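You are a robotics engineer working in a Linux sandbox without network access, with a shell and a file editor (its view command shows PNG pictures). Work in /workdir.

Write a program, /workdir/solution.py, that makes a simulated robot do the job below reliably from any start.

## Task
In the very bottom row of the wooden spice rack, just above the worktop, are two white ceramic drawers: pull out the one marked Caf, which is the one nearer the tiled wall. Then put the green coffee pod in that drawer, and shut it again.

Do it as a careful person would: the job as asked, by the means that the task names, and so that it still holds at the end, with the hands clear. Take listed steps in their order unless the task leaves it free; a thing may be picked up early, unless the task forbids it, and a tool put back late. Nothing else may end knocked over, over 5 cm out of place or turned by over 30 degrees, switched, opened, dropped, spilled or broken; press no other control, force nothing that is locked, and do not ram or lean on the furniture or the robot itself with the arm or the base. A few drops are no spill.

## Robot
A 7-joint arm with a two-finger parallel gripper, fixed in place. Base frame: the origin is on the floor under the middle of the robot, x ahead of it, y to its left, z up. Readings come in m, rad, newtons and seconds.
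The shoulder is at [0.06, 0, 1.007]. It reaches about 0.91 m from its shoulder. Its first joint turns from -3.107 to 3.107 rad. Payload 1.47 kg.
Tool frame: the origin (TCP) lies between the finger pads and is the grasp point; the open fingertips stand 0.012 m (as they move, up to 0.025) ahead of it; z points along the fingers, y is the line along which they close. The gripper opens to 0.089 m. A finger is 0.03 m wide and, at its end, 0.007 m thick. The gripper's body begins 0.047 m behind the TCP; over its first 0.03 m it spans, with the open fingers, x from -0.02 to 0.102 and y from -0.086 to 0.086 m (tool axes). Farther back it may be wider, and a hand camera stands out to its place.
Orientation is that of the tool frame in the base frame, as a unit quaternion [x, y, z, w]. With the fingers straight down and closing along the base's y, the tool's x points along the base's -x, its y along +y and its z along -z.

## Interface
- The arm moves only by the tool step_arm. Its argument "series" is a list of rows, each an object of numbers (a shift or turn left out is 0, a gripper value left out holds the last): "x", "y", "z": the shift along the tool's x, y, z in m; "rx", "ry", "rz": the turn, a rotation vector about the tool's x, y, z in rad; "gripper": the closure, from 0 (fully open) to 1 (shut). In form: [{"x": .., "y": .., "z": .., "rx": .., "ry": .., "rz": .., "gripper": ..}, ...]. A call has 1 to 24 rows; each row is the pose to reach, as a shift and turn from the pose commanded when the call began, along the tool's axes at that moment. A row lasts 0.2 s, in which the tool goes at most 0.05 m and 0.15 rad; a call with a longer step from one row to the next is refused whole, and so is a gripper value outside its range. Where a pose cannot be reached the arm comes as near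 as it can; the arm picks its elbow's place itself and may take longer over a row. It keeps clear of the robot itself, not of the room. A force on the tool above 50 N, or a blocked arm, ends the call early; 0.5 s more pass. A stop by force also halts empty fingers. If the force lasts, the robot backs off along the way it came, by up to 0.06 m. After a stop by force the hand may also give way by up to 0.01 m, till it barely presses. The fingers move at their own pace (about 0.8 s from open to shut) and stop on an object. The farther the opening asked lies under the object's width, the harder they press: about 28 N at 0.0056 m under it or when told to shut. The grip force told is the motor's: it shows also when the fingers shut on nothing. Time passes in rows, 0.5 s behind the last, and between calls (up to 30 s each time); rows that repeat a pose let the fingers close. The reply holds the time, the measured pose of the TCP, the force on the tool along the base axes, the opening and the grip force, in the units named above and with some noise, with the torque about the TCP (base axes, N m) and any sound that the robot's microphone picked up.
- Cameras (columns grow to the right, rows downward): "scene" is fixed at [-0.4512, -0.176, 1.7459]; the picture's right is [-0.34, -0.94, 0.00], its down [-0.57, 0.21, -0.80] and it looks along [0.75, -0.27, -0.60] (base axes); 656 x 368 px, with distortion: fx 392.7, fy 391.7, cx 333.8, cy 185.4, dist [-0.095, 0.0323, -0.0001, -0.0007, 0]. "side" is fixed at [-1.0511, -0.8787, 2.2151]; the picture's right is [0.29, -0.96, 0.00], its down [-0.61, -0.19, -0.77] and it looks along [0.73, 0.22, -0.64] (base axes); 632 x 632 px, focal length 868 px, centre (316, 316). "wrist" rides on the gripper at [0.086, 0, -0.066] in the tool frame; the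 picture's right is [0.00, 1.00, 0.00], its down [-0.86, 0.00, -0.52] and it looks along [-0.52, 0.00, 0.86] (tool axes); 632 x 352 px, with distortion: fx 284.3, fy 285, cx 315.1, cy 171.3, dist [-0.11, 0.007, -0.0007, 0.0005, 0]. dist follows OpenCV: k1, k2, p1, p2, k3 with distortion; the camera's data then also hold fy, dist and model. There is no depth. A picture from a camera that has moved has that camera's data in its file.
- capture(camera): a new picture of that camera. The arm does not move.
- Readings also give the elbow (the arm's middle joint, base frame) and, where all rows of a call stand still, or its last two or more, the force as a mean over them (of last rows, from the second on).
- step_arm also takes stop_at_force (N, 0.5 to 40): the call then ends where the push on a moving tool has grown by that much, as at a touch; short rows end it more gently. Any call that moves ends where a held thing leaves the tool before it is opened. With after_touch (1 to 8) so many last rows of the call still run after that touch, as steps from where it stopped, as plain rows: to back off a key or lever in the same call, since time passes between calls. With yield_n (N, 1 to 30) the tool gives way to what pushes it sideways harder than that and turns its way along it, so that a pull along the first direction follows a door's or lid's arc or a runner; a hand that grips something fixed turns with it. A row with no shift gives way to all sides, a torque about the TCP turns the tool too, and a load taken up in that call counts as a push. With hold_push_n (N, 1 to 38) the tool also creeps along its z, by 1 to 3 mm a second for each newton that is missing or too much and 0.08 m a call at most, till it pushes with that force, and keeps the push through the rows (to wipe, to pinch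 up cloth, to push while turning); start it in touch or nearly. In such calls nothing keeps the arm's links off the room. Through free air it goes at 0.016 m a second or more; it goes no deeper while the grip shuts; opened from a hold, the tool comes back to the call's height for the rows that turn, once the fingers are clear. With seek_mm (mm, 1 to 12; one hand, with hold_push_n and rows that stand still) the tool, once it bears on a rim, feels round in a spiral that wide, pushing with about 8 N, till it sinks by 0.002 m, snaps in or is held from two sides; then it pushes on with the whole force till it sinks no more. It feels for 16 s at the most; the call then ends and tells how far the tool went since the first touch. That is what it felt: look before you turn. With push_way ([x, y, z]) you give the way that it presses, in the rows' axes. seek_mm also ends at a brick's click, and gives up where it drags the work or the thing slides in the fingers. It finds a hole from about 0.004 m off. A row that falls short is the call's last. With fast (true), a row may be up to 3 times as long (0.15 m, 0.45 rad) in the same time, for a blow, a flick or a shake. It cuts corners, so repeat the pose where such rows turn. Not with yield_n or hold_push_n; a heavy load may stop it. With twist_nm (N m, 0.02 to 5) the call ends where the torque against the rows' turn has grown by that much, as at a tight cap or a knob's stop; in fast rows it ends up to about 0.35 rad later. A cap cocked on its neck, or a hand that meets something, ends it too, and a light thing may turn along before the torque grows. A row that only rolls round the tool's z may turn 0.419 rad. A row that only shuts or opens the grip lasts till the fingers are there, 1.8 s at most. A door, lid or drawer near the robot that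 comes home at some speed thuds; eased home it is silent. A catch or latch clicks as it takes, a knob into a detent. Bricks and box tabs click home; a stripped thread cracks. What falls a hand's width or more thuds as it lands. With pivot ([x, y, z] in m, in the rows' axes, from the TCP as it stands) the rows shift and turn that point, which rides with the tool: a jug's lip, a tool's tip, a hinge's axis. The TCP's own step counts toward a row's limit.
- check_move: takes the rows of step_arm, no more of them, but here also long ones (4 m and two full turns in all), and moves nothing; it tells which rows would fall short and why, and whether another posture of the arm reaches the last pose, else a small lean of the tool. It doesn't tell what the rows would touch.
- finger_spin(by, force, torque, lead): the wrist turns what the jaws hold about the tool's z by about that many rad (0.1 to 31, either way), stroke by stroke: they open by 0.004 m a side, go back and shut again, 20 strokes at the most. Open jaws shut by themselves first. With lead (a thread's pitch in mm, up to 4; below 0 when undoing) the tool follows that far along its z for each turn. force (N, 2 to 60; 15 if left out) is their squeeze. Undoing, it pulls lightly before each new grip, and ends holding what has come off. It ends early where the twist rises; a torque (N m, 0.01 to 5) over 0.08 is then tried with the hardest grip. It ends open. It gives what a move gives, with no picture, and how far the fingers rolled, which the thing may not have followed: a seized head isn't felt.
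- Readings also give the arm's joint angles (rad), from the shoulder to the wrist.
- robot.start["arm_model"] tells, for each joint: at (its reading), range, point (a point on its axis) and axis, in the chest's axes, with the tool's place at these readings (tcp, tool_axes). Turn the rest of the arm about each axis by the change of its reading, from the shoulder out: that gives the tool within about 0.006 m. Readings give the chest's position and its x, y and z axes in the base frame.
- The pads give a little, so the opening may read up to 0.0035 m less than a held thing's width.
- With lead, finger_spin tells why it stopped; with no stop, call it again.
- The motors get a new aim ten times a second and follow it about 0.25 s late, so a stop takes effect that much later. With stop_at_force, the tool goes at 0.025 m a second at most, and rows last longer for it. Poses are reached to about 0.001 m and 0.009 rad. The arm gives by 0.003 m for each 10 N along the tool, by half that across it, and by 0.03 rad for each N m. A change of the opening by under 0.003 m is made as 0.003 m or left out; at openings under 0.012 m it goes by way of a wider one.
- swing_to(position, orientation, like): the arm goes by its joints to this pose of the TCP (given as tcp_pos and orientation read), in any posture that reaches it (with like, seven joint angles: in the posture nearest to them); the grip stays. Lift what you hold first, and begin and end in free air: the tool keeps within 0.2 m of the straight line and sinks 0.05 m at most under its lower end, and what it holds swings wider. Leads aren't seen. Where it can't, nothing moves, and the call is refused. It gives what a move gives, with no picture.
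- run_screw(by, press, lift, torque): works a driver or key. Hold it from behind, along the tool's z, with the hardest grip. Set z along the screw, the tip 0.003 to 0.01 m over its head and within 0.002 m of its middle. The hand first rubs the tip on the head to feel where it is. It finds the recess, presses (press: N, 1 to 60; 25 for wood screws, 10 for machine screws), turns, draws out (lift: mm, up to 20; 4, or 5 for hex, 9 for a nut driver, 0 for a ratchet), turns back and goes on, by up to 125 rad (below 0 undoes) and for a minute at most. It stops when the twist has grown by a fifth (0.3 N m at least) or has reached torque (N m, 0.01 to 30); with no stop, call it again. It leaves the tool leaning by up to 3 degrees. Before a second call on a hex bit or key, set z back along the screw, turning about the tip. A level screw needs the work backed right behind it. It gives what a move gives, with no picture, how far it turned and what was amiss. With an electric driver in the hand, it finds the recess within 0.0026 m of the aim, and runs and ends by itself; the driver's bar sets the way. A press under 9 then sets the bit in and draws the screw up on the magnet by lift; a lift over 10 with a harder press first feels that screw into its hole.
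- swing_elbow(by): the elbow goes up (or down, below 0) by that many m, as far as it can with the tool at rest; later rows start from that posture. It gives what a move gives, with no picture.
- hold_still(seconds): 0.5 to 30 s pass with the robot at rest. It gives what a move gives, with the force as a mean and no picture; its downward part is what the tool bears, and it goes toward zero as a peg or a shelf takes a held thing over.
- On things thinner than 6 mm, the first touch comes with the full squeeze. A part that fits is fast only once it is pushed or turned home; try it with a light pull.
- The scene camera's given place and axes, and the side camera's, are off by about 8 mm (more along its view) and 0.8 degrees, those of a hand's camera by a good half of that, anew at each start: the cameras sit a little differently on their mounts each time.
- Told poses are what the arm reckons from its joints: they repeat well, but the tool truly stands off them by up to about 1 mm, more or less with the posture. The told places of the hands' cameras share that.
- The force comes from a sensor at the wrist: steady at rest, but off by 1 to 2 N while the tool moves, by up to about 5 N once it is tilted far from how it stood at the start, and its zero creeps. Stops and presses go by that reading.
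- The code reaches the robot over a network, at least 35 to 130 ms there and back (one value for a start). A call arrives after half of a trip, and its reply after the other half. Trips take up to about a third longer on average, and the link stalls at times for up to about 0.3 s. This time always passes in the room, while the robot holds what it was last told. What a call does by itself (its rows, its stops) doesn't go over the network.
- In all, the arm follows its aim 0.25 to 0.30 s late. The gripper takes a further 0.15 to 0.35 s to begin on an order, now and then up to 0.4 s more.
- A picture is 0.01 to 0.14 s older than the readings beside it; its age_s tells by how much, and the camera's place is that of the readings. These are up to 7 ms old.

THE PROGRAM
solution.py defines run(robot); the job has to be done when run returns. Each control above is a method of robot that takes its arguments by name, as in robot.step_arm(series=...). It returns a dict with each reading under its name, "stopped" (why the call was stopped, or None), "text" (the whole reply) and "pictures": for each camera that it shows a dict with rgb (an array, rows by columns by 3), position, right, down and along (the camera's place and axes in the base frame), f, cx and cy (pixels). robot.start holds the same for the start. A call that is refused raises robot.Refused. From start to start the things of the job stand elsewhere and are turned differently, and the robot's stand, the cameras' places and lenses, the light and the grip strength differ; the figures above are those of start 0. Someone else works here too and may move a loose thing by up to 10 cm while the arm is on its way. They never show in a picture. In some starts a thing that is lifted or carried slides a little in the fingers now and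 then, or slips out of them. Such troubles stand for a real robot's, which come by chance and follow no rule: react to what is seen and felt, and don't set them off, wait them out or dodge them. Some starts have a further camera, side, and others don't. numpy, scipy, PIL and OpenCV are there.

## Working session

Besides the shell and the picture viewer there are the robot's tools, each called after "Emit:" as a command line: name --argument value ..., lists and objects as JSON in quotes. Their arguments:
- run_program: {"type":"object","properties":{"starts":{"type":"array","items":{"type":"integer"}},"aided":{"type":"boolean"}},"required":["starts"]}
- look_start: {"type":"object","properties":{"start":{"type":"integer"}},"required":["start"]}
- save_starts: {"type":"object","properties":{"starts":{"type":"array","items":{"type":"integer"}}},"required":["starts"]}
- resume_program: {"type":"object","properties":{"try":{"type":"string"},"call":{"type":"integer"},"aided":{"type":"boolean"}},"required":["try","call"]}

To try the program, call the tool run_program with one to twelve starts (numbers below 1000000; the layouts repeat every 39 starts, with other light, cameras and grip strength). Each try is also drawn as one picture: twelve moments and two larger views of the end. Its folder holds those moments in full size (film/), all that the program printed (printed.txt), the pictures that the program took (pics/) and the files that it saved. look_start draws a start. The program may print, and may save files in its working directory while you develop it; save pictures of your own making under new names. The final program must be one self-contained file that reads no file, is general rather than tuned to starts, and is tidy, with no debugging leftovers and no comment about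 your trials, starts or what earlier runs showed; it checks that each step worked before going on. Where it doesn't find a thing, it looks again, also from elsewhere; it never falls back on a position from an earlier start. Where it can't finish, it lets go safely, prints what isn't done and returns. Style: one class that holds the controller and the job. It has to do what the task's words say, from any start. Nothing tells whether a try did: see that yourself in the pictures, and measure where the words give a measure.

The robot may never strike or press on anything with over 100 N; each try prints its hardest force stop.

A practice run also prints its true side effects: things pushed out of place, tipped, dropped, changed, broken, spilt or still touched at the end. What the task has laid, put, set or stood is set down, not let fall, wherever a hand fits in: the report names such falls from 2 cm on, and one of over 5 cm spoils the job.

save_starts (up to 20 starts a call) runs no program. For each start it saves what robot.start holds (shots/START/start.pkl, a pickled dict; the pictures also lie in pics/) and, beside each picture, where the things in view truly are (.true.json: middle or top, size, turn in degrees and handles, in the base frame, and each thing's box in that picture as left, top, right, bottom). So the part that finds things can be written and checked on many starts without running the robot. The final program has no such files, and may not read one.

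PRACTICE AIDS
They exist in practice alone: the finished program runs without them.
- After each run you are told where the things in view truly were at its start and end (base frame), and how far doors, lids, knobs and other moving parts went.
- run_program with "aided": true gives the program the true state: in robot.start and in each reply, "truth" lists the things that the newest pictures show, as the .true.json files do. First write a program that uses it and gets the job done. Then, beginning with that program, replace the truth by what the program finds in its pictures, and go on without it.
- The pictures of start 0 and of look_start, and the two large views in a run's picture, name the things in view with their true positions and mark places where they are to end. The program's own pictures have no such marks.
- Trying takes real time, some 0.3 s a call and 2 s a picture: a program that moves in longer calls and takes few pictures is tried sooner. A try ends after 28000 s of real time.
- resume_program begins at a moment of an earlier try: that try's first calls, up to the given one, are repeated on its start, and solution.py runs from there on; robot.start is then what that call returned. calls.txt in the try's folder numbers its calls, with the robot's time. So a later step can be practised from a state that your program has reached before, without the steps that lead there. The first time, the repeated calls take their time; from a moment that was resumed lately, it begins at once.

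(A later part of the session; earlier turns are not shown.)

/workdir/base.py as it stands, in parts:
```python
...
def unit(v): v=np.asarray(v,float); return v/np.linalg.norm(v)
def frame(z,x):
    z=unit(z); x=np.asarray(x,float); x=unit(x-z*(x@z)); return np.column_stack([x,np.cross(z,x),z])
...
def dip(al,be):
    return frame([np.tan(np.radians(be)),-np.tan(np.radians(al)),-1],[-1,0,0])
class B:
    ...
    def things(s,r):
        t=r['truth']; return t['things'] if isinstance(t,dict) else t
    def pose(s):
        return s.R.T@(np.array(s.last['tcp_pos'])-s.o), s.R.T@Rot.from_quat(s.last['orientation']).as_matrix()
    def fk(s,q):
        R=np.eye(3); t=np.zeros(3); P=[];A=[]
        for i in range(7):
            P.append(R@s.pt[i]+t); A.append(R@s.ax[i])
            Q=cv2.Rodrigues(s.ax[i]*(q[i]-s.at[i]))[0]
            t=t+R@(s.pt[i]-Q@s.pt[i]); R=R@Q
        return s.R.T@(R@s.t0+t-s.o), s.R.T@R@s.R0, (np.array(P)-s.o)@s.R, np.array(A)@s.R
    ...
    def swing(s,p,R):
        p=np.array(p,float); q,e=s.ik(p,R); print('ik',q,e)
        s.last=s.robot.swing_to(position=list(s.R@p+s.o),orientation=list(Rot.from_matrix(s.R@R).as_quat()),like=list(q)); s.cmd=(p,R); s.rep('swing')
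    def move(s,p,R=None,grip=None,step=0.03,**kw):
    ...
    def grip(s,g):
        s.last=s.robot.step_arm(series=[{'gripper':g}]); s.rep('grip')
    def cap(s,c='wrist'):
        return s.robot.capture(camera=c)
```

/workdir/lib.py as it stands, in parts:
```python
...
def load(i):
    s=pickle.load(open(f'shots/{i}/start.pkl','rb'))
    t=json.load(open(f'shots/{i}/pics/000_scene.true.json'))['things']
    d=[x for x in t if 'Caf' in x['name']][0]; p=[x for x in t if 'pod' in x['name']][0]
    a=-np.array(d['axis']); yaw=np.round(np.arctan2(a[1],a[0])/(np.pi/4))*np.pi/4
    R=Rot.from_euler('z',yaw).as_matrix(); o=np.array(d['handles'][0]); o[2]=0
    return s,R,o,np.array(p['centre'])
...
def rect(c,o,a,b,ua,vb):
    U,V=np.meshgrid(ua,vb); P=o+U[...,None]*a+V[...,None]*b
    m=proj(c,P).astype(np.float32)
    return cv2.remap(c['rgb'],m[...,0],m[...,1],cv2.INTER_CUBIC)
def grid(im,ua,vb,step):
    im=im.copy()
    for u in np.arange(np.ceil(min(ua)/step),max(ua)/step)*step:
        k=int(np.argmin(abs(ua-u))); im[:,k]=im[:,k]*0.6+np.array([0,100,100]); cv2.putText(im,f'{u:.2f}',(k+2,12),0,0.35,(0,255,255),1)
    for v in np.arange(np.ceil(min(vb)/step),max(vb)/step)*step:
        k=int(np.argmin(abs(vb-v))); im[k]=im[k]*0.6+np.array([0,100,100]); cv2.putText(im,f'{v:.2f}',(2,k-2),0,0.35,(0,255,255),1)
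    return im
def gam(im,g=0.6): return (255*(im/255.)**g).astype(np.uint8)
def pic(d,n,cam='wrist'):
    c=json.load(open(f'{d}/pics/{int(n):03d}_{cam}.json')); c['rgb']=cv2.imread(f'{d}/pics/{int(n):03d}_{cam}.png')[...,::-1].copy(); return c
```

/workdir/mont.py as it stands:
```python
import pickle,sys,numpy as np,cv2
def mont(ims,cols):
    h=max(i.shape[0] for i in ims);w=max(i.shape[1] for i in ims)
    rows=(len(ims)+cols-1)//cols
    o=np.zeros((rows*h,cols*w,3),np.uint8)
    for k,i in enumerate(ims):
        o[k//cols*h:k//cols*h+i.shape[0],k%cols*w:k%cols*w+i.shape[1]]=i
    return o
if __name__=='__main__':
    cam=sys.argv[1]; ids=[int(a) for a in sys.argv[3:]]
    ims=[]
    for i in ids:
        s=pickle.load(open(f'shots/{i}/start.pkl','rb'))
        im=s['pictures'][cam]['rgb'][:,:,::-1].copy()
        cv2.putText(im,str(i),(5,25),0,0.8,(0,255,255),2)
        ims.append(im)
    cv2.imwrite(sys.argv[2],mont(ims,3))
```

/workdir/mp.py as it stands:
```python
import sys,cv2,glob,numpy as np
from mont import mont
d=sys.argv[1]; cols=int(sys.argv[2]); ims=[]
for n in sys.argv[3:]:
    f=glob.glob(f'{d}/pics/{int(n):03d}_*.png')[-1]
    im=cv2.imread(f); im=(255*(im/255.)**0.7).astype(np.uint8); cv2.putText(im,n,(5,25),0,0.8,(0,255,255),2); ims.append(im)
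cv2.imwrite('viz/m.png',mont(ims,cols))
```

View /workdir/viz/m.png

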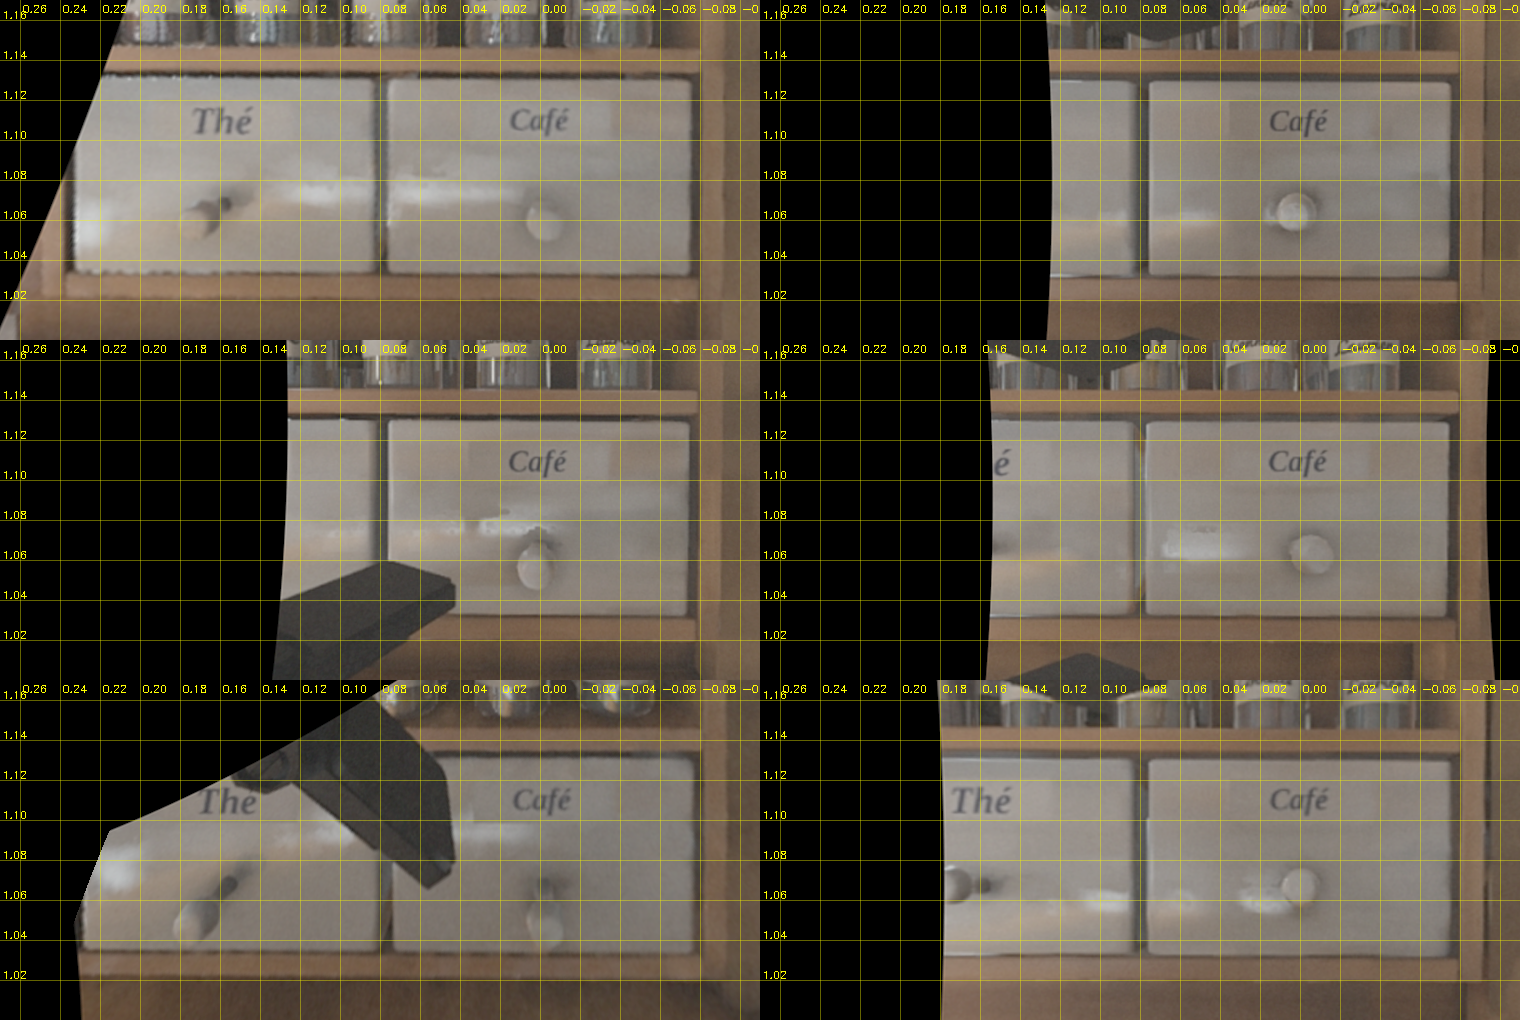

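```bash
cd /workdir; cat > t4.py <<'E'
from lib import *
from base import *
s,R,o,p=load(1); b=B(None,R,o,s)
def follow(q,p,R,W=np.ones(7),n=30):
    q=np.array(q,float); p0,R0,_,_=b.fk(q); w=Rot.from_matrix(R0.T@R).as_rotvec()
    for i in range(1,n+1):
        pp=p0+(np.array(p)-p0)*i/n; RR=R0@Rot.from_rotvec(w*i/n).as_matrix()
        for k in range(4):
            t,Q,P,A=b.fk(q); e=np.r_[pp-t,0.3*Rot.from_matrix(RR@Q.T).as_rotvec()]
            J=np.vstack([np.cross(A,t-P).T,0.3*A.T])*W
            q=q+W*(J.T@np.linalg.solve(J@J.T+1e-5*np.eye(6),e))
    return q
Q=[[-1.166,-0.377,0.007,1.852,-0.138,1.349,1.99],[0.103,-0.724,-1.206,2.269,0.625,0.22,0.168],[0.48,-1.45,-1.39,2.31,0.49,-0.2,-0.28],None,[0.709,-1.482,-1.312,2.389,0.421,-0.639,-0.215],[-0.32,0.23,-1.01,1.5,0.49,0.87,1.58],[-0.17,-0.32,-0.78,1.69,-0.43,1.39,2.2],[-0.09,-0.08,-1.31,1.8,-0.15,1.02,1.78],[-0.06,0.03,-1.23,1.92,-0.03,1.04,1.87],[-0.56,0.56,-1.02,1.53,0.49,1.33,1.52],[0.02,0.04,-1.3,1.7,-0.01,1.26,1.87]]
for a,c in zip(Q,Q[1:]):
    if a is None or c is None: continue
    p,R,_,_=b.fk(c); print(np.round(c,2),follow(a,p,R).round(2))
E
python3 t4.py
```

```text
[ 0.1  -0.72 -1.21  2.27  0.62  0.22  0.17] [ 0.1  -0.72 -1.21  2.27  0.63  0.22  0.16]
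[ 0.48 -1.45 -1.39  2.31  0.49 -0.2  -0.28] [ 0.48 -1.45 -1.39  2.31  0.47 -0.2  -0.26]
[-0.32  0.23 -1.01  1.5   0.49  0.87  1.58] [ 3.05 -0.8  -1.71 -1.68  1.18 -1.96 -2.01]
[-0.17 -0.32 -0.78  1.69 -0.43  1.39  2.2 ] [-0.18 -0.32 -0.78  1.69 -0.43  1.39  2.2 ]
[-0.09 -0.08 -1.31  1.8  -0.15  1.02  1.78] [-0.09 -0.08 -1.31  1.8  -0.15  1.02  1.78]
[-0.06  0.03 -1.23  1.92 -0.03  1.04  1.87] [-0.04  0.03 -1.25  1.92 -0.03  1.04  1.87]
[-0.56  0.56 -1.02  1.53  0.49  1.33  1.52] [-0.58  0.54 -0.99  1.53  0.47  1.32  1.53]
[ 0.02  0.04 -1.3   1.7  -0.01  1.26  1.87] [ 0.02  0.04 -1.31  1.7  -0.01  1.26  1.87]
```

```bash
cd /workdir; cat > ex.py <<'E'
def run(robot):
    b=B(robot)
    pod=[x for x in b.things(robot.start) if 'pod' in x['name']][0]
    pod=b.R.T@(np.array(pod['centre'])-b.o); print(pod)
    c=robot.start['pictures']['scene']; cp=b.R.T@(c['position']-b.o); print(cp)
    b.swing([-0.22,0.2,1.2],dip(20,0))
    b.cap()
    b.grip(0.62); b.cap()
    p=np.array([-0.33,0.12,1.3]); v=unit(p+[0,0.08,0.04]-cp)
    z=unit(np.cross(v,[-1,0,0.0])); z=z if z[1]<0 else -z
    print(v,z)
    for x in (-v,np.cross(v,z)*np.sign(np.cross(v,z)[2]*-1)*-1):
        R=frame(z,x); b.swing(p,R); b.cap('scene'); b.cap('side'); print(b.pose())
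    b.swing([pod[0],pod[1],1.1],dip(0,0)); b.grip(0.3); b.cap()
    b.move([pod[0],pod[1],0.98]); b.cap()
    b.move([pod[0],pod[1],0.93],step=0.005,stop_at_force=4); b.cap()
    p=b.pose()[0]
    for dz in (0.002,0.006,0.010,0.014,0.018):
        b.move(p+[0,0,dz]); b.grip(1.0); b.cap(); b.grip(0.3)
    b.move(p+[0,0,0.006]); b.grip(1.0); b.move(p+[0,0,0.1]); b.cap(); b.cap('side'); print(b.last['text'])
    b.move(p+[0,0,0.007]); b.grip(0.3); b.move(p+[0,0,0.1]); b.grip(1.0); b.cap()
E
cat base.py ex.py > solution.py
```

```text
(no output)
```

Emit:
run_program --starts '[13]' --aided true

```text
start 13: the program ran to its end; ended at 49 s after 47 calls; force stops 0; side effects: none; picture: runs/005_start13/film.png
truly, at the start (base frame, m): ceramic drawer marked Caf middle [0.499, -0.6, 1.069], slid to 0.0 (shut 0.0, open 0.085); coffee pod middle [0.199, -0.407, 0.932], turned 112.0 degrees
truly, at the end (base frame, m): ceramic drawer marked Caf middle [0.499, -0.6, 1.069], slid to 0.0 (shut 0.0, open 0.085); coffee pod middle [0.199, -0.407, 0.932], turned 114.0 degrees; dishwasher tablet middle [0.167, -0.61, 0.928], turned 172.0 degrees; dishwasher tablet middle [0.122, -0.63, 0.928], turned -169.0 degrees; dishwasher tablet middle [0.077, -0.61, 0.928], turned 173.0 degrees; ceramic drawer marked Th middle [0.499, -0.441, 1.069], slid to 0.0 (shut 0.0, open 0.085); spice jar middle [0.475, -0.395, 1.182], turned -94.0 degrees; spice jar middle [0.478, -0.456, 1.182], turned -95.0 degrees; spice jar middle [0.474, -0.521, 1.182], turned -95.0 degrees; spice jar middle [0.474, -0.585, 1.182], turned -103.0 degrees; spice jar middle [0.527, -0.393, 1.182], turned -93.0 degrees; spice jar middle [0.527, -0.46, 1.182], turned -77.0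 degrees; spice jar middle [0.528, -0.521, 1.182], turned -98.0 degrees; white crock middle [0.007, -0.73, 0.985], turned -169.0 degrees; spice jar middle [0.479, -0.644, 1.182], turned -103.0 degrees; green bottle middle [0.18, -0.8, 1.095], turned -172.0 degrees
truly, parts that move: ceramic drawer marked Caf slides from 0 (shut) to 85 (open) mm: 0 at the start, 0 to 0 on the way, 0 at the end; ceramic drawer marked Th slides from 0 (shut) to 85 (open) mm: 0 at the start, 0 to 0 on the way, 0 at the end; ceramic drawer marked Cumin slides from 0 (shut) to 85 (open) mm: 0 at the start, 0 to 0 on the way, 0 at the end; ceramic drawer marked Sauge slides from 0 (shut) to 85 (open) mm: 0 at the start, 0 to 0 on the way, 0 at the end
top None
grip t 30.6 p [-0.2229  0.193   0.95  ] z [ 0. -0. -1.] F [-0.2 -0.1  0.2] gap 0.0624 0.1 q [-1.22 -0.11 -0.03  2.22 -0.    1.03  1.9 ] stop None
move t 31.4 p [-0.223   0.1935  0.954 ] z [ 0. -0. -1.] F [-0.1 -0.4  0.1] gap 0.0624 0.0 q [-1.21 -0.12 -0.03  2.21 -0.    1.05  1.9 ] stop None
grip t 32.8 p [-0.223   0.1935  0.9539] z [ 0. -0. -1.] F [-0.1 -0.3  0.2] gap 0.032 27.7 q [-1.21 -0.12 -0.03  2.21 -0.    1.05  1.9 ] stop None
grip t 34.2 p [-0.223   0.1935  0.9539] z [ 0. -0. -1.] F [-0.2 -0.3  0.1] gap 0.0624 0.1 q [-1.21 -0.12 -0.03  2.21 -0.    1.05  1.9 ] stop None
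move t 35.0 p [-0.2228  0.1932  0.9585] z [ 0. -0. -1.] F [-0.2  0.   0. ] gap 0.0627 0.0 q [-1.21 -0.12 -0.03  2.2  -0.    1.06  1.9 ] stop None
grip t 37.1 p [-0.2228  0.1929  0.9586] z [ 0. -0. -1.] F [-0.1 -0.1  0. ] gap 0.0314 27.8 q [-1.21 -0.12 -0.03  2.2  -0.    1.06  1.9 ] stop None
grip t 38.6 p [-0.2228  0.1929  0.9586] z [ 0. -0. -1.] F [-0.1 -0.1  0.1] gap 0.0614 0.0 q [-1.21 -0.12 -0.03  2.2  -0.    1.06  1.9 ] stop None
move t 39.4 p [-0.2232  0.1931  0.9462] z [-0. -0. -1.] F [ 0.  -0.1  0. ] gap 0.0614 0.1 q [-1.21 -0.11 -0.03  2.22 -0.    1.02  1.9 ] stop None
grip t 41.5 p [-0.2232  0.1931  0.9464] z [ 0. -0. -1.] F [0.  0.  0.3] gap 0.0336 27.6 q [-1.21 -0.11 -0.03  2.22 -0.    1.02  1.9 ] stop None
move t 42.9 p [-0.223   0.1937  1.0406] z [ 0. -0. -1.] F [-0.1  0.  -0.1] gap 0.0336 28.0 q [-1.2  -0.17 -0.04  2.01 -0.01  1.3   1.91] stop None
clock: 42.9
tcp_pos: [0.199, -0.4063, 1.0406]
orientation: [0.001, 1.0, -0.001, 0.001]
contact_force: [-0.1, 0.0, -0.1]
ft_torque: [-0.01, 0.0, 0.0]
finger_gap: 0.0336
finger_force: 28.0
joint angles: [-1.197, -0.171, -0.042, 2.012, -0.007, 1.297, 1.908]
elbow: [0.0589, -0.0031, 1.305]
joints allow a turn about the tool's z of: [1.222, -5.061]
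chest position: [0.0001, 0.0001, 1.0069]
chest axes: [[1.0, 0.0, 0.0], [0.0, 1.0, 0.0], [0.0, 0.0, 1.0]]
move t 44.4 p [-0.2228  0.193   0.9475] z [ 0. -0. -1.] F [-0.2  0.   0.1] gap 0.0336 27.9 q [-1.18 -0.11 -0.06  2.22 -0.01  1.03  1.91] stop None
grip t 45.8 p [-0.2229  0.1931  0.9474] z [ 0. -0. -1.] F [-0.1  0.1  0.2] gap 0.0621 0.0 q [-1.18 -0.11 -0.06  2.22 -0.01  1.03  1.91] stop None
move t 47.2 p [-0.2233  0.1938  1.0401] z [ 0. -0. -1.] F [ 0.1  0.1 -0.3] gap 0.0621 0.0 q [-1.17 -0.17 -0.06  2.02 -0.01  1.3   1.91] stop None
grip t 48.8 p [-0.2233  0.1935  1.0408] z [ 0. -0. -1.] F [0.1 0.1 0.1] gap 0.0 21.3 q [-1.17 -0.17 -0.06  2.01 -0.01  1.3   1.91] stop None
```

```bash
cd /workdir; head -c 3300 runs/005_start13/printed.txt | cut -c1-150 | grep -v -e '^chest' -e '^elbow' -e ft_tor; ls runs/005_start13/pics/*.png | xargs -n1 basename | tr '\n' ' '
```

```text
[-0.223  0.193  0.932]
[-0.7793  0.0063  1.7525]
ik [-1.1777 -0.3791  0.0166  1.8549 -0.1338  1.3456  1.9889] 2.818869393208198e-06
swing t 1.9 p [-0.2192  0.1998  1.2002] z [-0.   -0.34 -0.94] F [ 0.   0.  -0.2] gap 0.089 0.1 q [-1.17 -0.38  0.01  1.85 -0.14  1.35  2.  ] stop None
grip t 3.5 p [-0.2196  0.1997  1.2002] z [ 0.   -0.34 -0.94] F [ 0.  -0.1 -0.2] gap 0.0336 0.0 q [-1.17 -0.38  0.01  1.85 -0.13  1.35  2.  ] stop None
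[ 0.7021  0.3027 -0.6446] [-0.     -0.9052 -0.425 ]
ik [-1.544  -0.5955  0.0387  2.2227 -0.1164  0.3863  0.9307] 5.715749345517411e-06
swing t 5.6 p [-0.3303  0.1198  1.3   ] z [-0.   -0.91 -0.42] F [ 0.2  0.2 -1.4] gap 0.0336 0.1 q [-1.54 -0.6   0.04  2.22 -0.13  0.39  0.94] stop Non
(array([-0.3303,  0.1198,  1.3   ]), array([[-0.7014, -0.7127, -0.0045],
       [-0.2998,  0.3008, -0.9053],
       [ 0.6466, -0.6337, -0.4247]]))
ik [-1.5295 -0.5951  0.0269  2.2223 -0.1352  0.3872 -0.6266] 4.76832820713167e-06
swing t 8.2 p [-0.33    0.1195  1.2999] z [-0.   -0.91 -0.42] F [ 0.6  0.3 -1.5] gap 0.0336 0.0 q [-1.54 -0.6   0.03  2.22 -0.13  0.39 -0.63] stop Non
(array([-0.33  ,  0.1195,  1.2999]), array([[ 0.7136, -0.7005, -0.0026],
       [-0.299 , -0.3013, -0.9054],
       [ 0.6335,  0.6469, -0.4245]]))
ik [-1.2417 -0.1587 -0.0002  1.8313 -0.      1.469   1.8996] 6.489076398824047e-09
swing t 11.9 p [-0.2228  0.1928  1.0997] z [-0.  0. -1.] F [ 0.2 -0.2 -0.1] gap 0.0336 0.0 q [-1.24 -0.16  0.    1.83  0.    1.47  1.9 ] stop None
grip t 13.1 p [-0.2226  0.193   1.0996] z [ 0.  0. -1.] F [-0.1 -0.2 -0.1] gap 0.0627 0.0 q [-1.24 -0.16  0.    1.83  0.    1.47  1.9 ] stop None
move t 15.0 p [-0.2233  0.1927  0.9801] z [ 0.  0. -1.] F [-0.1 -0.1  0.3] gap 0.0627 0.0 q [-1.22 -0.14 -0.02  2.15 -0.    1.13  1.9 ] stop None
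clock: 17.6
tcp_pos: [0.1992, -0.4074, 0.9404]
orientation: [0.001, 1.0, 0.0, 0.0]
contact_force: [-0.2, -0.4, 1.2]
finger_gap: 0.0627
finger_force: 0.2
joint angles: [-1.216, -0.098, -0.024, 2.231, -0.003, 1.011, 1.904]
joints allow a turn about the tool's z of: [1.047, -4.887]
stopped in row 10: the force on the tool changed by as much as was asked; the commanded pose now lies on the row's line, as far along as the tool got
move t 17.6 p [-0.2228  0.1926  0.9404] z [ 0.  0. -1.] F [-0.2 -0.4  1.2] gap 0.0627 0.2 q [-1.22 -0.1  -0.02  2.23 -0.    1.01  1.9 ] stop stopped i
move t 18.4 p [-0.2232  0.1936  0.9422] z [ 0.  0. -1.] F [-0.3 -0.3  0.2] gap 0.0627 0.1 q [-1.22 -0.1  -0.02  2.23 -0.    1.02  1.9 ] stop None
grip t 20.7 p [-0.2228  0.1922  0.9454] z [-0. -0. -1.] F [ 0.  -0.4  4.7] gap 0.0336 28.1 q [-1.22 -0.11 -0.02  2.22 -0.    1.02  1.9 ] stop None
grip t 22.6 p [-0.2229  0.1924  0.9455] z [ 0. -0. -1.] F [-0.2  0.   0.1] gap 0.0624 0.1 q [-1.22 -0.11 -0.03  2.22 -0.    1.02  1.9 ] stop None
move t 23.4 p [-0.2226  0.1924  0.9468] z [ 0. -0. -1.] F [-0.2 -0.2  0.1] gap 0.0624 0.1 q [-1.22 -0.11 -0.03  2.22 -0.    1.03  1.9 ] stop None
grip t 24.8 p [-0.2227  0.1927  0.9467] z [ 0. -0. -1.]
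000_scene.png 000_side.png 000_wrist.png 002_wrist.png 004_wrist.png 007_scene.png 008_side.png 010_scene.png 011_side.png 014_wrist.png 017_wrist.png 019_wrist.png 023_wrist.png 028_wrist.png 032_wrist.png 037_wrist.png 042_wrist.png 048_wrist.png 049_side.png 055_wrist.png 
```

```bash
cd /workdir; cat > t5.py <<'E'
from lib import *
from mont import mont
s,R,o,p=load(13); d='runs/005_start13'
P=np.array([-0.33,0.1197,1.3])+o
R1=np.array([[-0.7014, -0.7127, -0.0045],[-0.2998,  0.3008, -0.9053],[ 0.6466, -0.6337, -0.4247]])
R2=np.array([[ 0.7136, -0.7005, -0.0026],[-0.299 , -0.3013, -0.9054],[ 0.6335,  0.6469, -0.4245]])
u=np.arange(-0.12,0.14,0.0004); v=np.arange(-0.27,0.05,0.0004)
a=grid(gam(rect(pic(d,7,'scene'),P,R1[:,1],R1[:,2],u,v))[...,::-1],u,v,0.02)
b=grid(gam(rect(pic(d,10,'scene'),P,R2[:,0],R2[:,2],u,v))[...,::-1],u,v,0.02)
cv2.imwrite('viz/g.png',mont([a,b],2))
E
python3 t5.py; python3 mp.py runs/005_start13 2 14 19 48 55
```

```text
(no output)
```

View /workdir/viz/g.png

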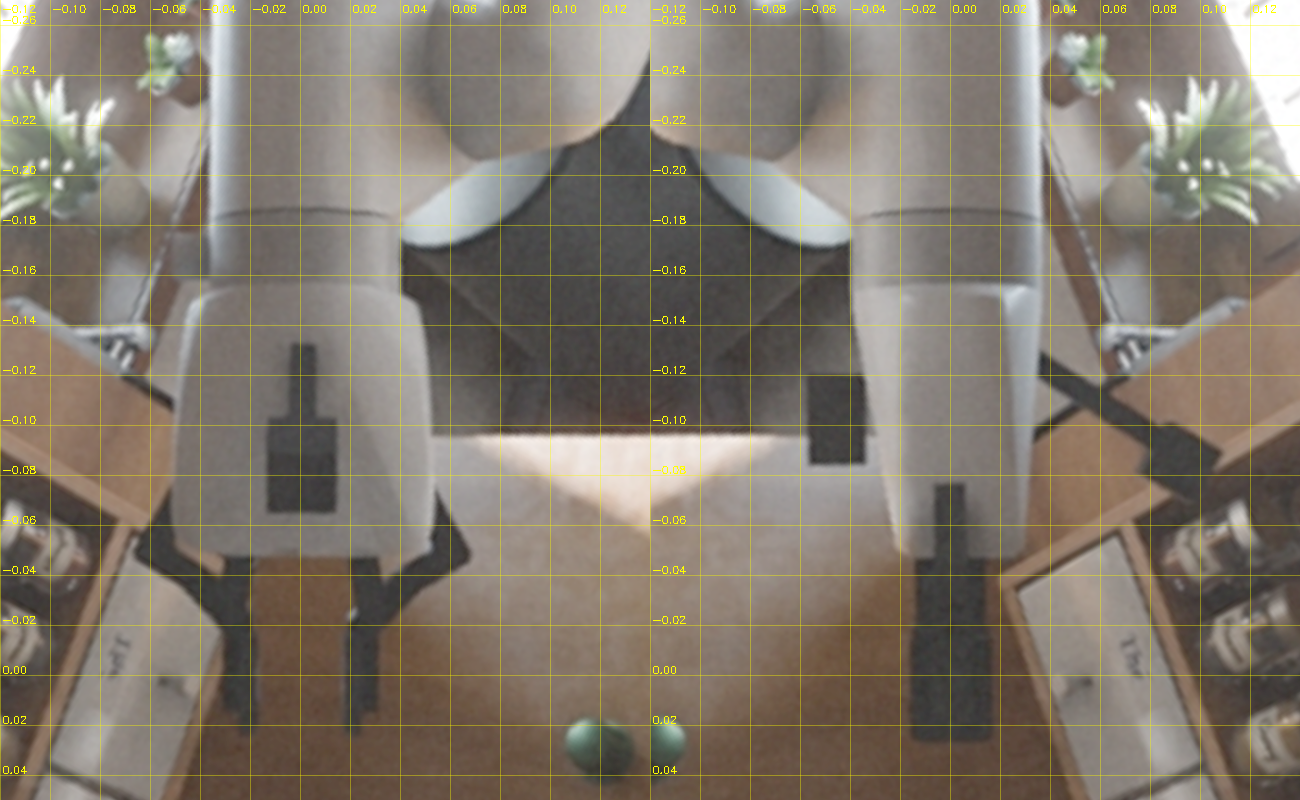

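View /workdir/viz/m.png

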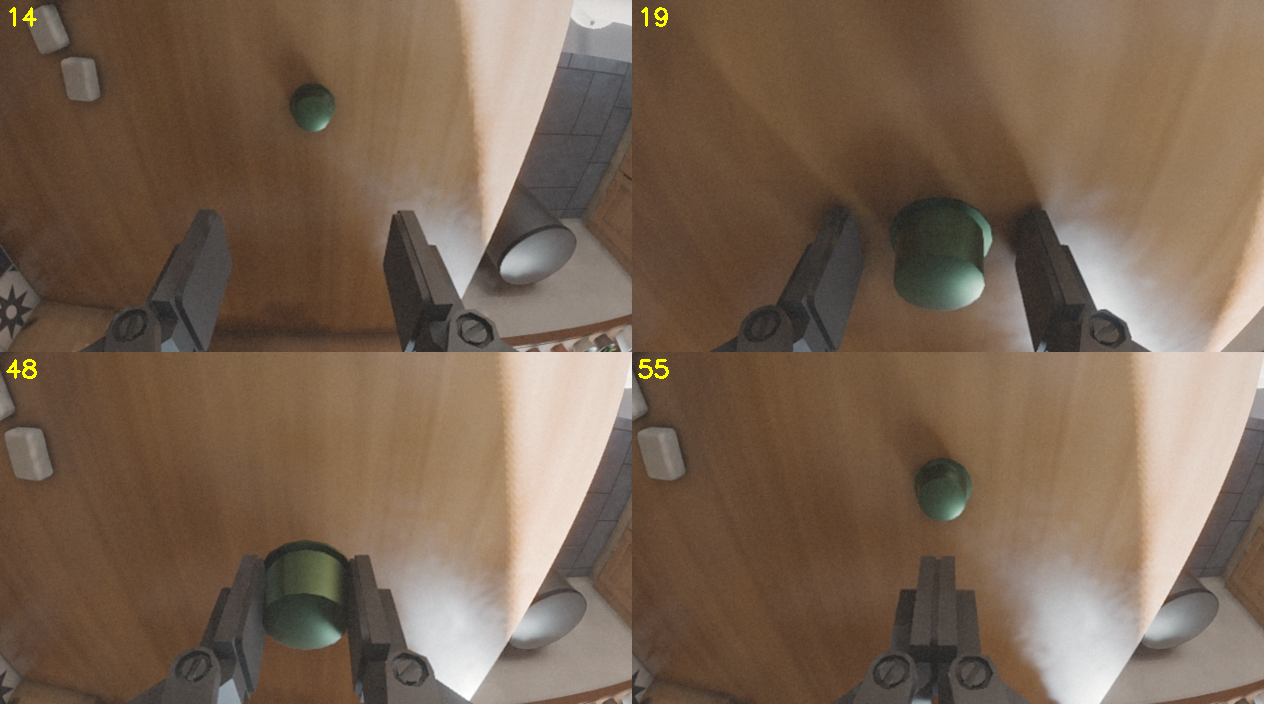

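```bash
cd /workdir
cat > t6.py <<'E'
from lib import *
from base import *
import itertools
def hand(g):
    h=g/2; P=[]
    for s in (1,-1):
        for x in (-.015,.015):
            P+=[(x,s*(h+.007),.0245),(x,s*h,.0245),(x,s*(h+.013),.014),(x,s*(h+.014),-.02)]
        for x in (-.007,.007):
            for t in np.linspace(0,1,6):
                P+=[(x,s*(h+.016+.034*t),-.02-.027*t),(x,s*(h+.05-.015*t),-.052-.023*t)]
        for z in np.arange(-.047,-.16,-.003):
            w=np.interp(-z,[.047,.1,.15],[.023,.031,.0375]); y=np.interp(-z,[.047,.1,.15],[.05,.052,.046])
            for sx in (1,-1): P+=[(sx*w,s*.025,z),(sx*w,0,z),(sx*.02,s*y,z),(sx*(w+.02)/2,s*(y+.025)/2,z)]
    for t in np.linspace(0,1,15): P+=[(.035+.05*t,s*.005,-.117+.042*t) for s in (1,-1)]
    for x,y,z in itertools.product((.072,.09,.104),(-.013,.013),(-.058,-.09)): P.append((x,y,z))
    for a in np.arange(0,6.28,.4): P.append((.02*np.cos(a),.02*np.sin(a),.0275))
    return np.array(P)
X=-.061
boxes={'front':([X,-.0755,1.032],[X+.004,.0755,1.131]),'near':([X,.0715,1.032],[.05,.0755,1.131]),'far':([X,-.0755,1.032],[.05,-.0715,1.131]),
 'rack':([.021,-.1,1.133],[.1,.25,1.145]),'jars':([.031,-.1,1.145],[.1,.25,1.22]),'floor':([X,-.0755,1.0],[.05,.0755,1.035])}
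def clr(p,R,H):
    W=H@R.T+p; o={}
    for k,(a,b) in boxes.items():
        d=np.maximum(np.array(a)-W,W-np.array(b)); o[k]=(np.linalg.norm(np.maximum(d,0),axis=1)+np.minimum(d.max(1),0)).min()
    return o
def wrist(p,R,sh):
    w=p-R[:,2]*0.2468; d=sh-w; a=d@R[:,2]; return np.hypot(np.linalg.norm(d-a*R[:,2])-0.076,a)
if __name__=='__main__':
    H=hand(.034)
    for al in (25,30,33,36,40):
      for be in (5,10,15,20,25):
        R=dip(al,be); best=None
        y=-.0715+.006-(H@R.T)[:,1][(H@R.T)[:,2]<.075].min()
        for z in np.arange(1.06,1.12,.002):
            c=[(min(v for k,v in clr(np.array([x,y,z]),R,H).items() if k in('front','rack')),x) for x in np.arange(-.03,.02,.001)]
            m,x=max(c); o=clr(np.array([x,y,z]),R,H)
            if o['near']>0 and o['floor']>0: break
        p=np.array([x,y,z])
        print(al,be,p.round(3),'xmargin %.3f near %.3f floor %.3f'%(m,o['near'],o['floor']),'reach',[round(wrist(p,R,np.array([*s,1.007])),3) for s in [(-.212,.75),(-.464,.657),(-.322,.69),(-.28,.707),(-.362,.75),(-.362,.6)]])
E
python3 t6.py | sed 's/np.float64//g'
```

```text
25 5 [-0.012 -0.024  1.07 ] xmargin 0.010 near 0.009 floor 0.002 reach [(0.675), (0.7), (0.658), (0.657), (0.724), (0.604)]
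25 10 [-0.005 -0.024  1.07 ] xmargin 0.010 near 0.009 floor 0.001 reach [(0.672), (0.693), (0.653), (0.653), (0.719), (0.597)]
25 15 [ 0.002 -0.023  1.07 ] xmargin 0.008 near 0.009 floor 0.000 reach [(0.669), (0.686), (0.648), (0.648), (0.714), (0.591)]
25 20 [ 0.007 -0.023  1.072] xmargin 0.007 near 0.009 floor 0.002 reach [(0.667), (0.679), (0.644), (0.645), (0.71), (0.585)]
25 25 [ 0.014 -0.022  1.072] xmargin 0.005 near 0.008 floor 0.001 reach [(0.664), (0.673), (0.639), (0.641), (0.706), (0.579)]
30 5 [-0.012 -0.031  1.07 ] xmargin 0.009 near 0.006 floor 0.001 reach [(0.661), (0.688), (0.644), (0.643), (0.711), (0.59)]
30 10 [-0.004 -0.03   1.07 ] xmargin 0.009 near 0.006 floor 0.000 reach [(0.658), (0.682), (0.64), (0.64), (0.707), (0.585)]
30 15 [ 0.002 -0.03   1.072] xmargin 0.008 near 0.006 floor 0.001 reach [(0.656), (0.676), (0.636), (0.636), (0.703), (0.58)]
30 20 [ 0.008 -0.029  1.072] xmargin 0.006 near 0.006 floor 0.001 reach [(0.654), (0.67), (0.632), (0.633), (0.699), (0.574)]
30 25 [ 0.014 -0.028  1.072] xmargin 0.003 near 0.005 floor 0.000 reach [(0.652), (0.664), (0.628), (0.63), (0.695), (0.569)]
33 5 [-0.012 -0.031  1.07 ] xmargin 0.008 near 0.002 floor 0.001 reach [(0.65), (0.679), (0.634), (0.633), (0.701), (0.58)]
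33 10 [-0.004 -0.031  1.072] xmargin 0.009 near 0.002 floor 0.002 reach [(0.649), (0.674), (0.631), (0.63), (0.698), (0.576)]
33 15 [ 0.002 -0.031  1.072] xmargin 0.007 near 0.002 floor 0.001 reach [(0.646), (0.668), (0.627), (0.627), (0.694), (0.571)]
33 20 [ 0.008 -0.03   1.072] xmargin 0.005 near 0.002 floor 0.001 reach [(0.645), (0.663), (0.624), (0.624), (0.691), (0.566)]
33 25 [ 0.015 -0.03   1.072] xmargin 0.003 near 0.002 floor 0.000 reach [(0.644), (0.659), (0.621), (0.622), (0.688), (0.562)]
36 5 [-0.012 -0.031  1.078] xmargin 0.009 near 0.001 floor 0.008 reach [(0.641), (0.672), (0.626), (0.624), (0.694), (0.573)]
36 10 [-0.006 -0.031  1.08 ] xmargin 0.010 near 0.001 floor 0.010 reach [(0.64), (0.666), (0.623), (0.622), (0.69), (0.568)]
36 15 [ 0.   -0.03  1.08] xmargin 0.008 near 0.001 floor 0.009 reach [(0.638), (0.661), (0.619), (0.618), (0.686), (0.563)]
36 20 [ 0.006 -0.03   1.08 ] xmargin 0.006 near 0.001 floor 0.008 reach [(0.636), (0.656), (0.616), (0.616), (0.683), (0.559)]
36 25 [ 0.012 -0.029  1.08 ] xmargin 0.004 near 0.001 floor 0.008 reach [(0.635), (0.652), (0.613), (0.614), (0.68), (0.555)]
40 5 [-0.013 -0.031  1.09 ] xmargin 0.010 near 0.000 floor 0.020 reach [(0.631), (0.663), (0.616), (0.614), (0.684), (0.564)]
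40 10 [-0.008 -0.03   1.092] xmargin 0.011 near 0.001 floor 0.021 reach [(0.629), (0.658), (0.613), (0.611), (0.68), (0.559)]
40 15 [-0.002 -0.03   1.09 ] xmargin 0.010 near 0.000 floor 0.019 reach [(0.627), (0.652), (0.609), (0.608), (0.676), (0.554)]
40 20 [ 0.003 -0.029  1.092] xmargin 0.009 near 0.001 floor 0.020 reach [(0.626), (0.648), (0.606), (0.606), (0.674), (0.55)]
40 25 [ 0.008 -0.029  1.092] xmargin 0.006 near 0.001 floor 0.020 reach [(0.625), (0.643), (0.604), (0.604), (0.671), (0.546)]
```

```bash
cd /workdir; cat > t7.py <<'E'
from t6 import *
from scipy.optimize import minimize
H=hand(.036)
def pose(v): return v[:3]*0.01, dip(v[3]*10,v[4]*10)@Rot.from_euler('z',v[5]*10,degrees=True).as_matrix()
for s in [(-.212,.75),(-.464,.657),(-.322,.69),(-.262,.75),(-.312,.7),(-.362,.6),(-.422,.69)]:
  sh=np.array([*s,1.007])
  for roll in (0,1):
    def cons(v):
        p,R=pose(v); o=clr(p,R,H)
        return 100*np.array([o['front']-.006,o['rack']-.006,o['jars']-.008,o['far']-.005,o['near'],o['floor'],.646-wrist(p,R,sh)])
    def f(v):
        p,R=pose(v); return 100*(p[2]+.0155*R[2,2])+0.01*v[5]**2
    best=None
    for k in range(6):
        v0=np.array([0,-3,109,4,1.5,0])+np.random.randn(6)*.3*[1,.3,1,1,1,roll*3]
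        r=minimize(f,v0,method='SLSQP',constraints={'type':'ineq','fun':cons},bounds=[(-4,3),(-5,5),(100,120),(0,7),(-1,4),(-3*roll,3*roll+1e-9)])
        if cons(r.x).min()>-.02 and (best is None or r.fun<best.fun): best=r
    print(s,roll,(best.x*[.01,.01,.01,10,10,10]).round(3),'fall %.3f'%(best.fun/100-1.047),cons(best.x).round(2))
E
python3 t7.py
```

```text
(-0.212, 0.75) 0 [-0.021 -0.031  1.069 34.429 -0.     0.   ] fall 0.010 [-0.    0.4   0.67  0.08 -0.   -0.   -0.  ]
(-0.212, 0.75) 1 [-0.017 -0.03   1.07  33.675  3.271 -0.531] fall 0.010 [ 0.    0.51  0.92  0.2  -0.    0.    0.  ]
(-0.464, 0.657) 0 [ 0.009 -0.029  1.086 38.824 24.028  0.   ] fall 0.028 [ 0.   -0.    0.82  0.02 -0.    1.38 -0.  ]
(-0.464, 0.657) 1 [ 0.009 -0.021  1.088 35.606 25.995  0.232] fall 0.030 [ 0.    0.16  0.96  0.86 -0.    1.58 -0.  ]
(-0.322, 0.69) 0 [-0.022  0.044  1.066 13.534  2.447  0.   ] fall 0.004 [0.   1.17 1.39 5.58 0.   0.   0.  ]
(-0.322, 0.69) 1 [-0.016  0.046  1.066 12.317  5.619  9.041] fall 0.004 [0.   0.67 1.22 5.62 0.   0.   0.  ]
(-0.262, 0.75) 0 [-0.02   0.047  1.068 19.785  3.78   0.   ] fall 0.006 [ 0.    1.14  1.52  6.51  0.   -0.   -0.  ]
(-0.262, 0.75) 1 [-0.021  0.047  1.068 19.819  3.342  1.132] fall 0.006 [0.   1.07 1.41 6.56 0.   0.   0.  ]
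(-0.312, 0.7) 0 [-0.021 -0.022  1.069 29.302  0.797  0.   ] fall 0.008 [ 0.    0.61  0.84  1.07  0.   -0.   -0.  ]
(-0.312, 0.7) 1 [-0.02   0.048  1.066 13.199  4.7   -9.004] fall 0.004 [ 0.    1.02  1.4   5.83  0.   -0.    0.  ]
(-0.362, 0.6) 0 [-0.025  0.046  1.063  0.329  0.117  0.   ] fall 0.000 [ 0.01  1.12  1.04  4.49 -0.   -0.    0.  ]
(-0.362, 0.6) 1 [-0.019 -0.003  1.065  8.33   5.031  2.052] fall 0.003 [0.   1.17 1.65 0.24 0.   0.   0.  ]
(-0.422, 0.69) 0 [-0.    -0.025  1.094 39.697 21.492  0.   ] fall 0.036 [-0.    0.65  1.47  0.42 -0.    2.19 -0.  ]
(-0.422, 0.69) 1 [-0.031  0.05   1.074 41.145 28.807 -3.668] fall 0.016 [-0.    4.19  5.09  7.86  0.26  0.14  9.46]
```

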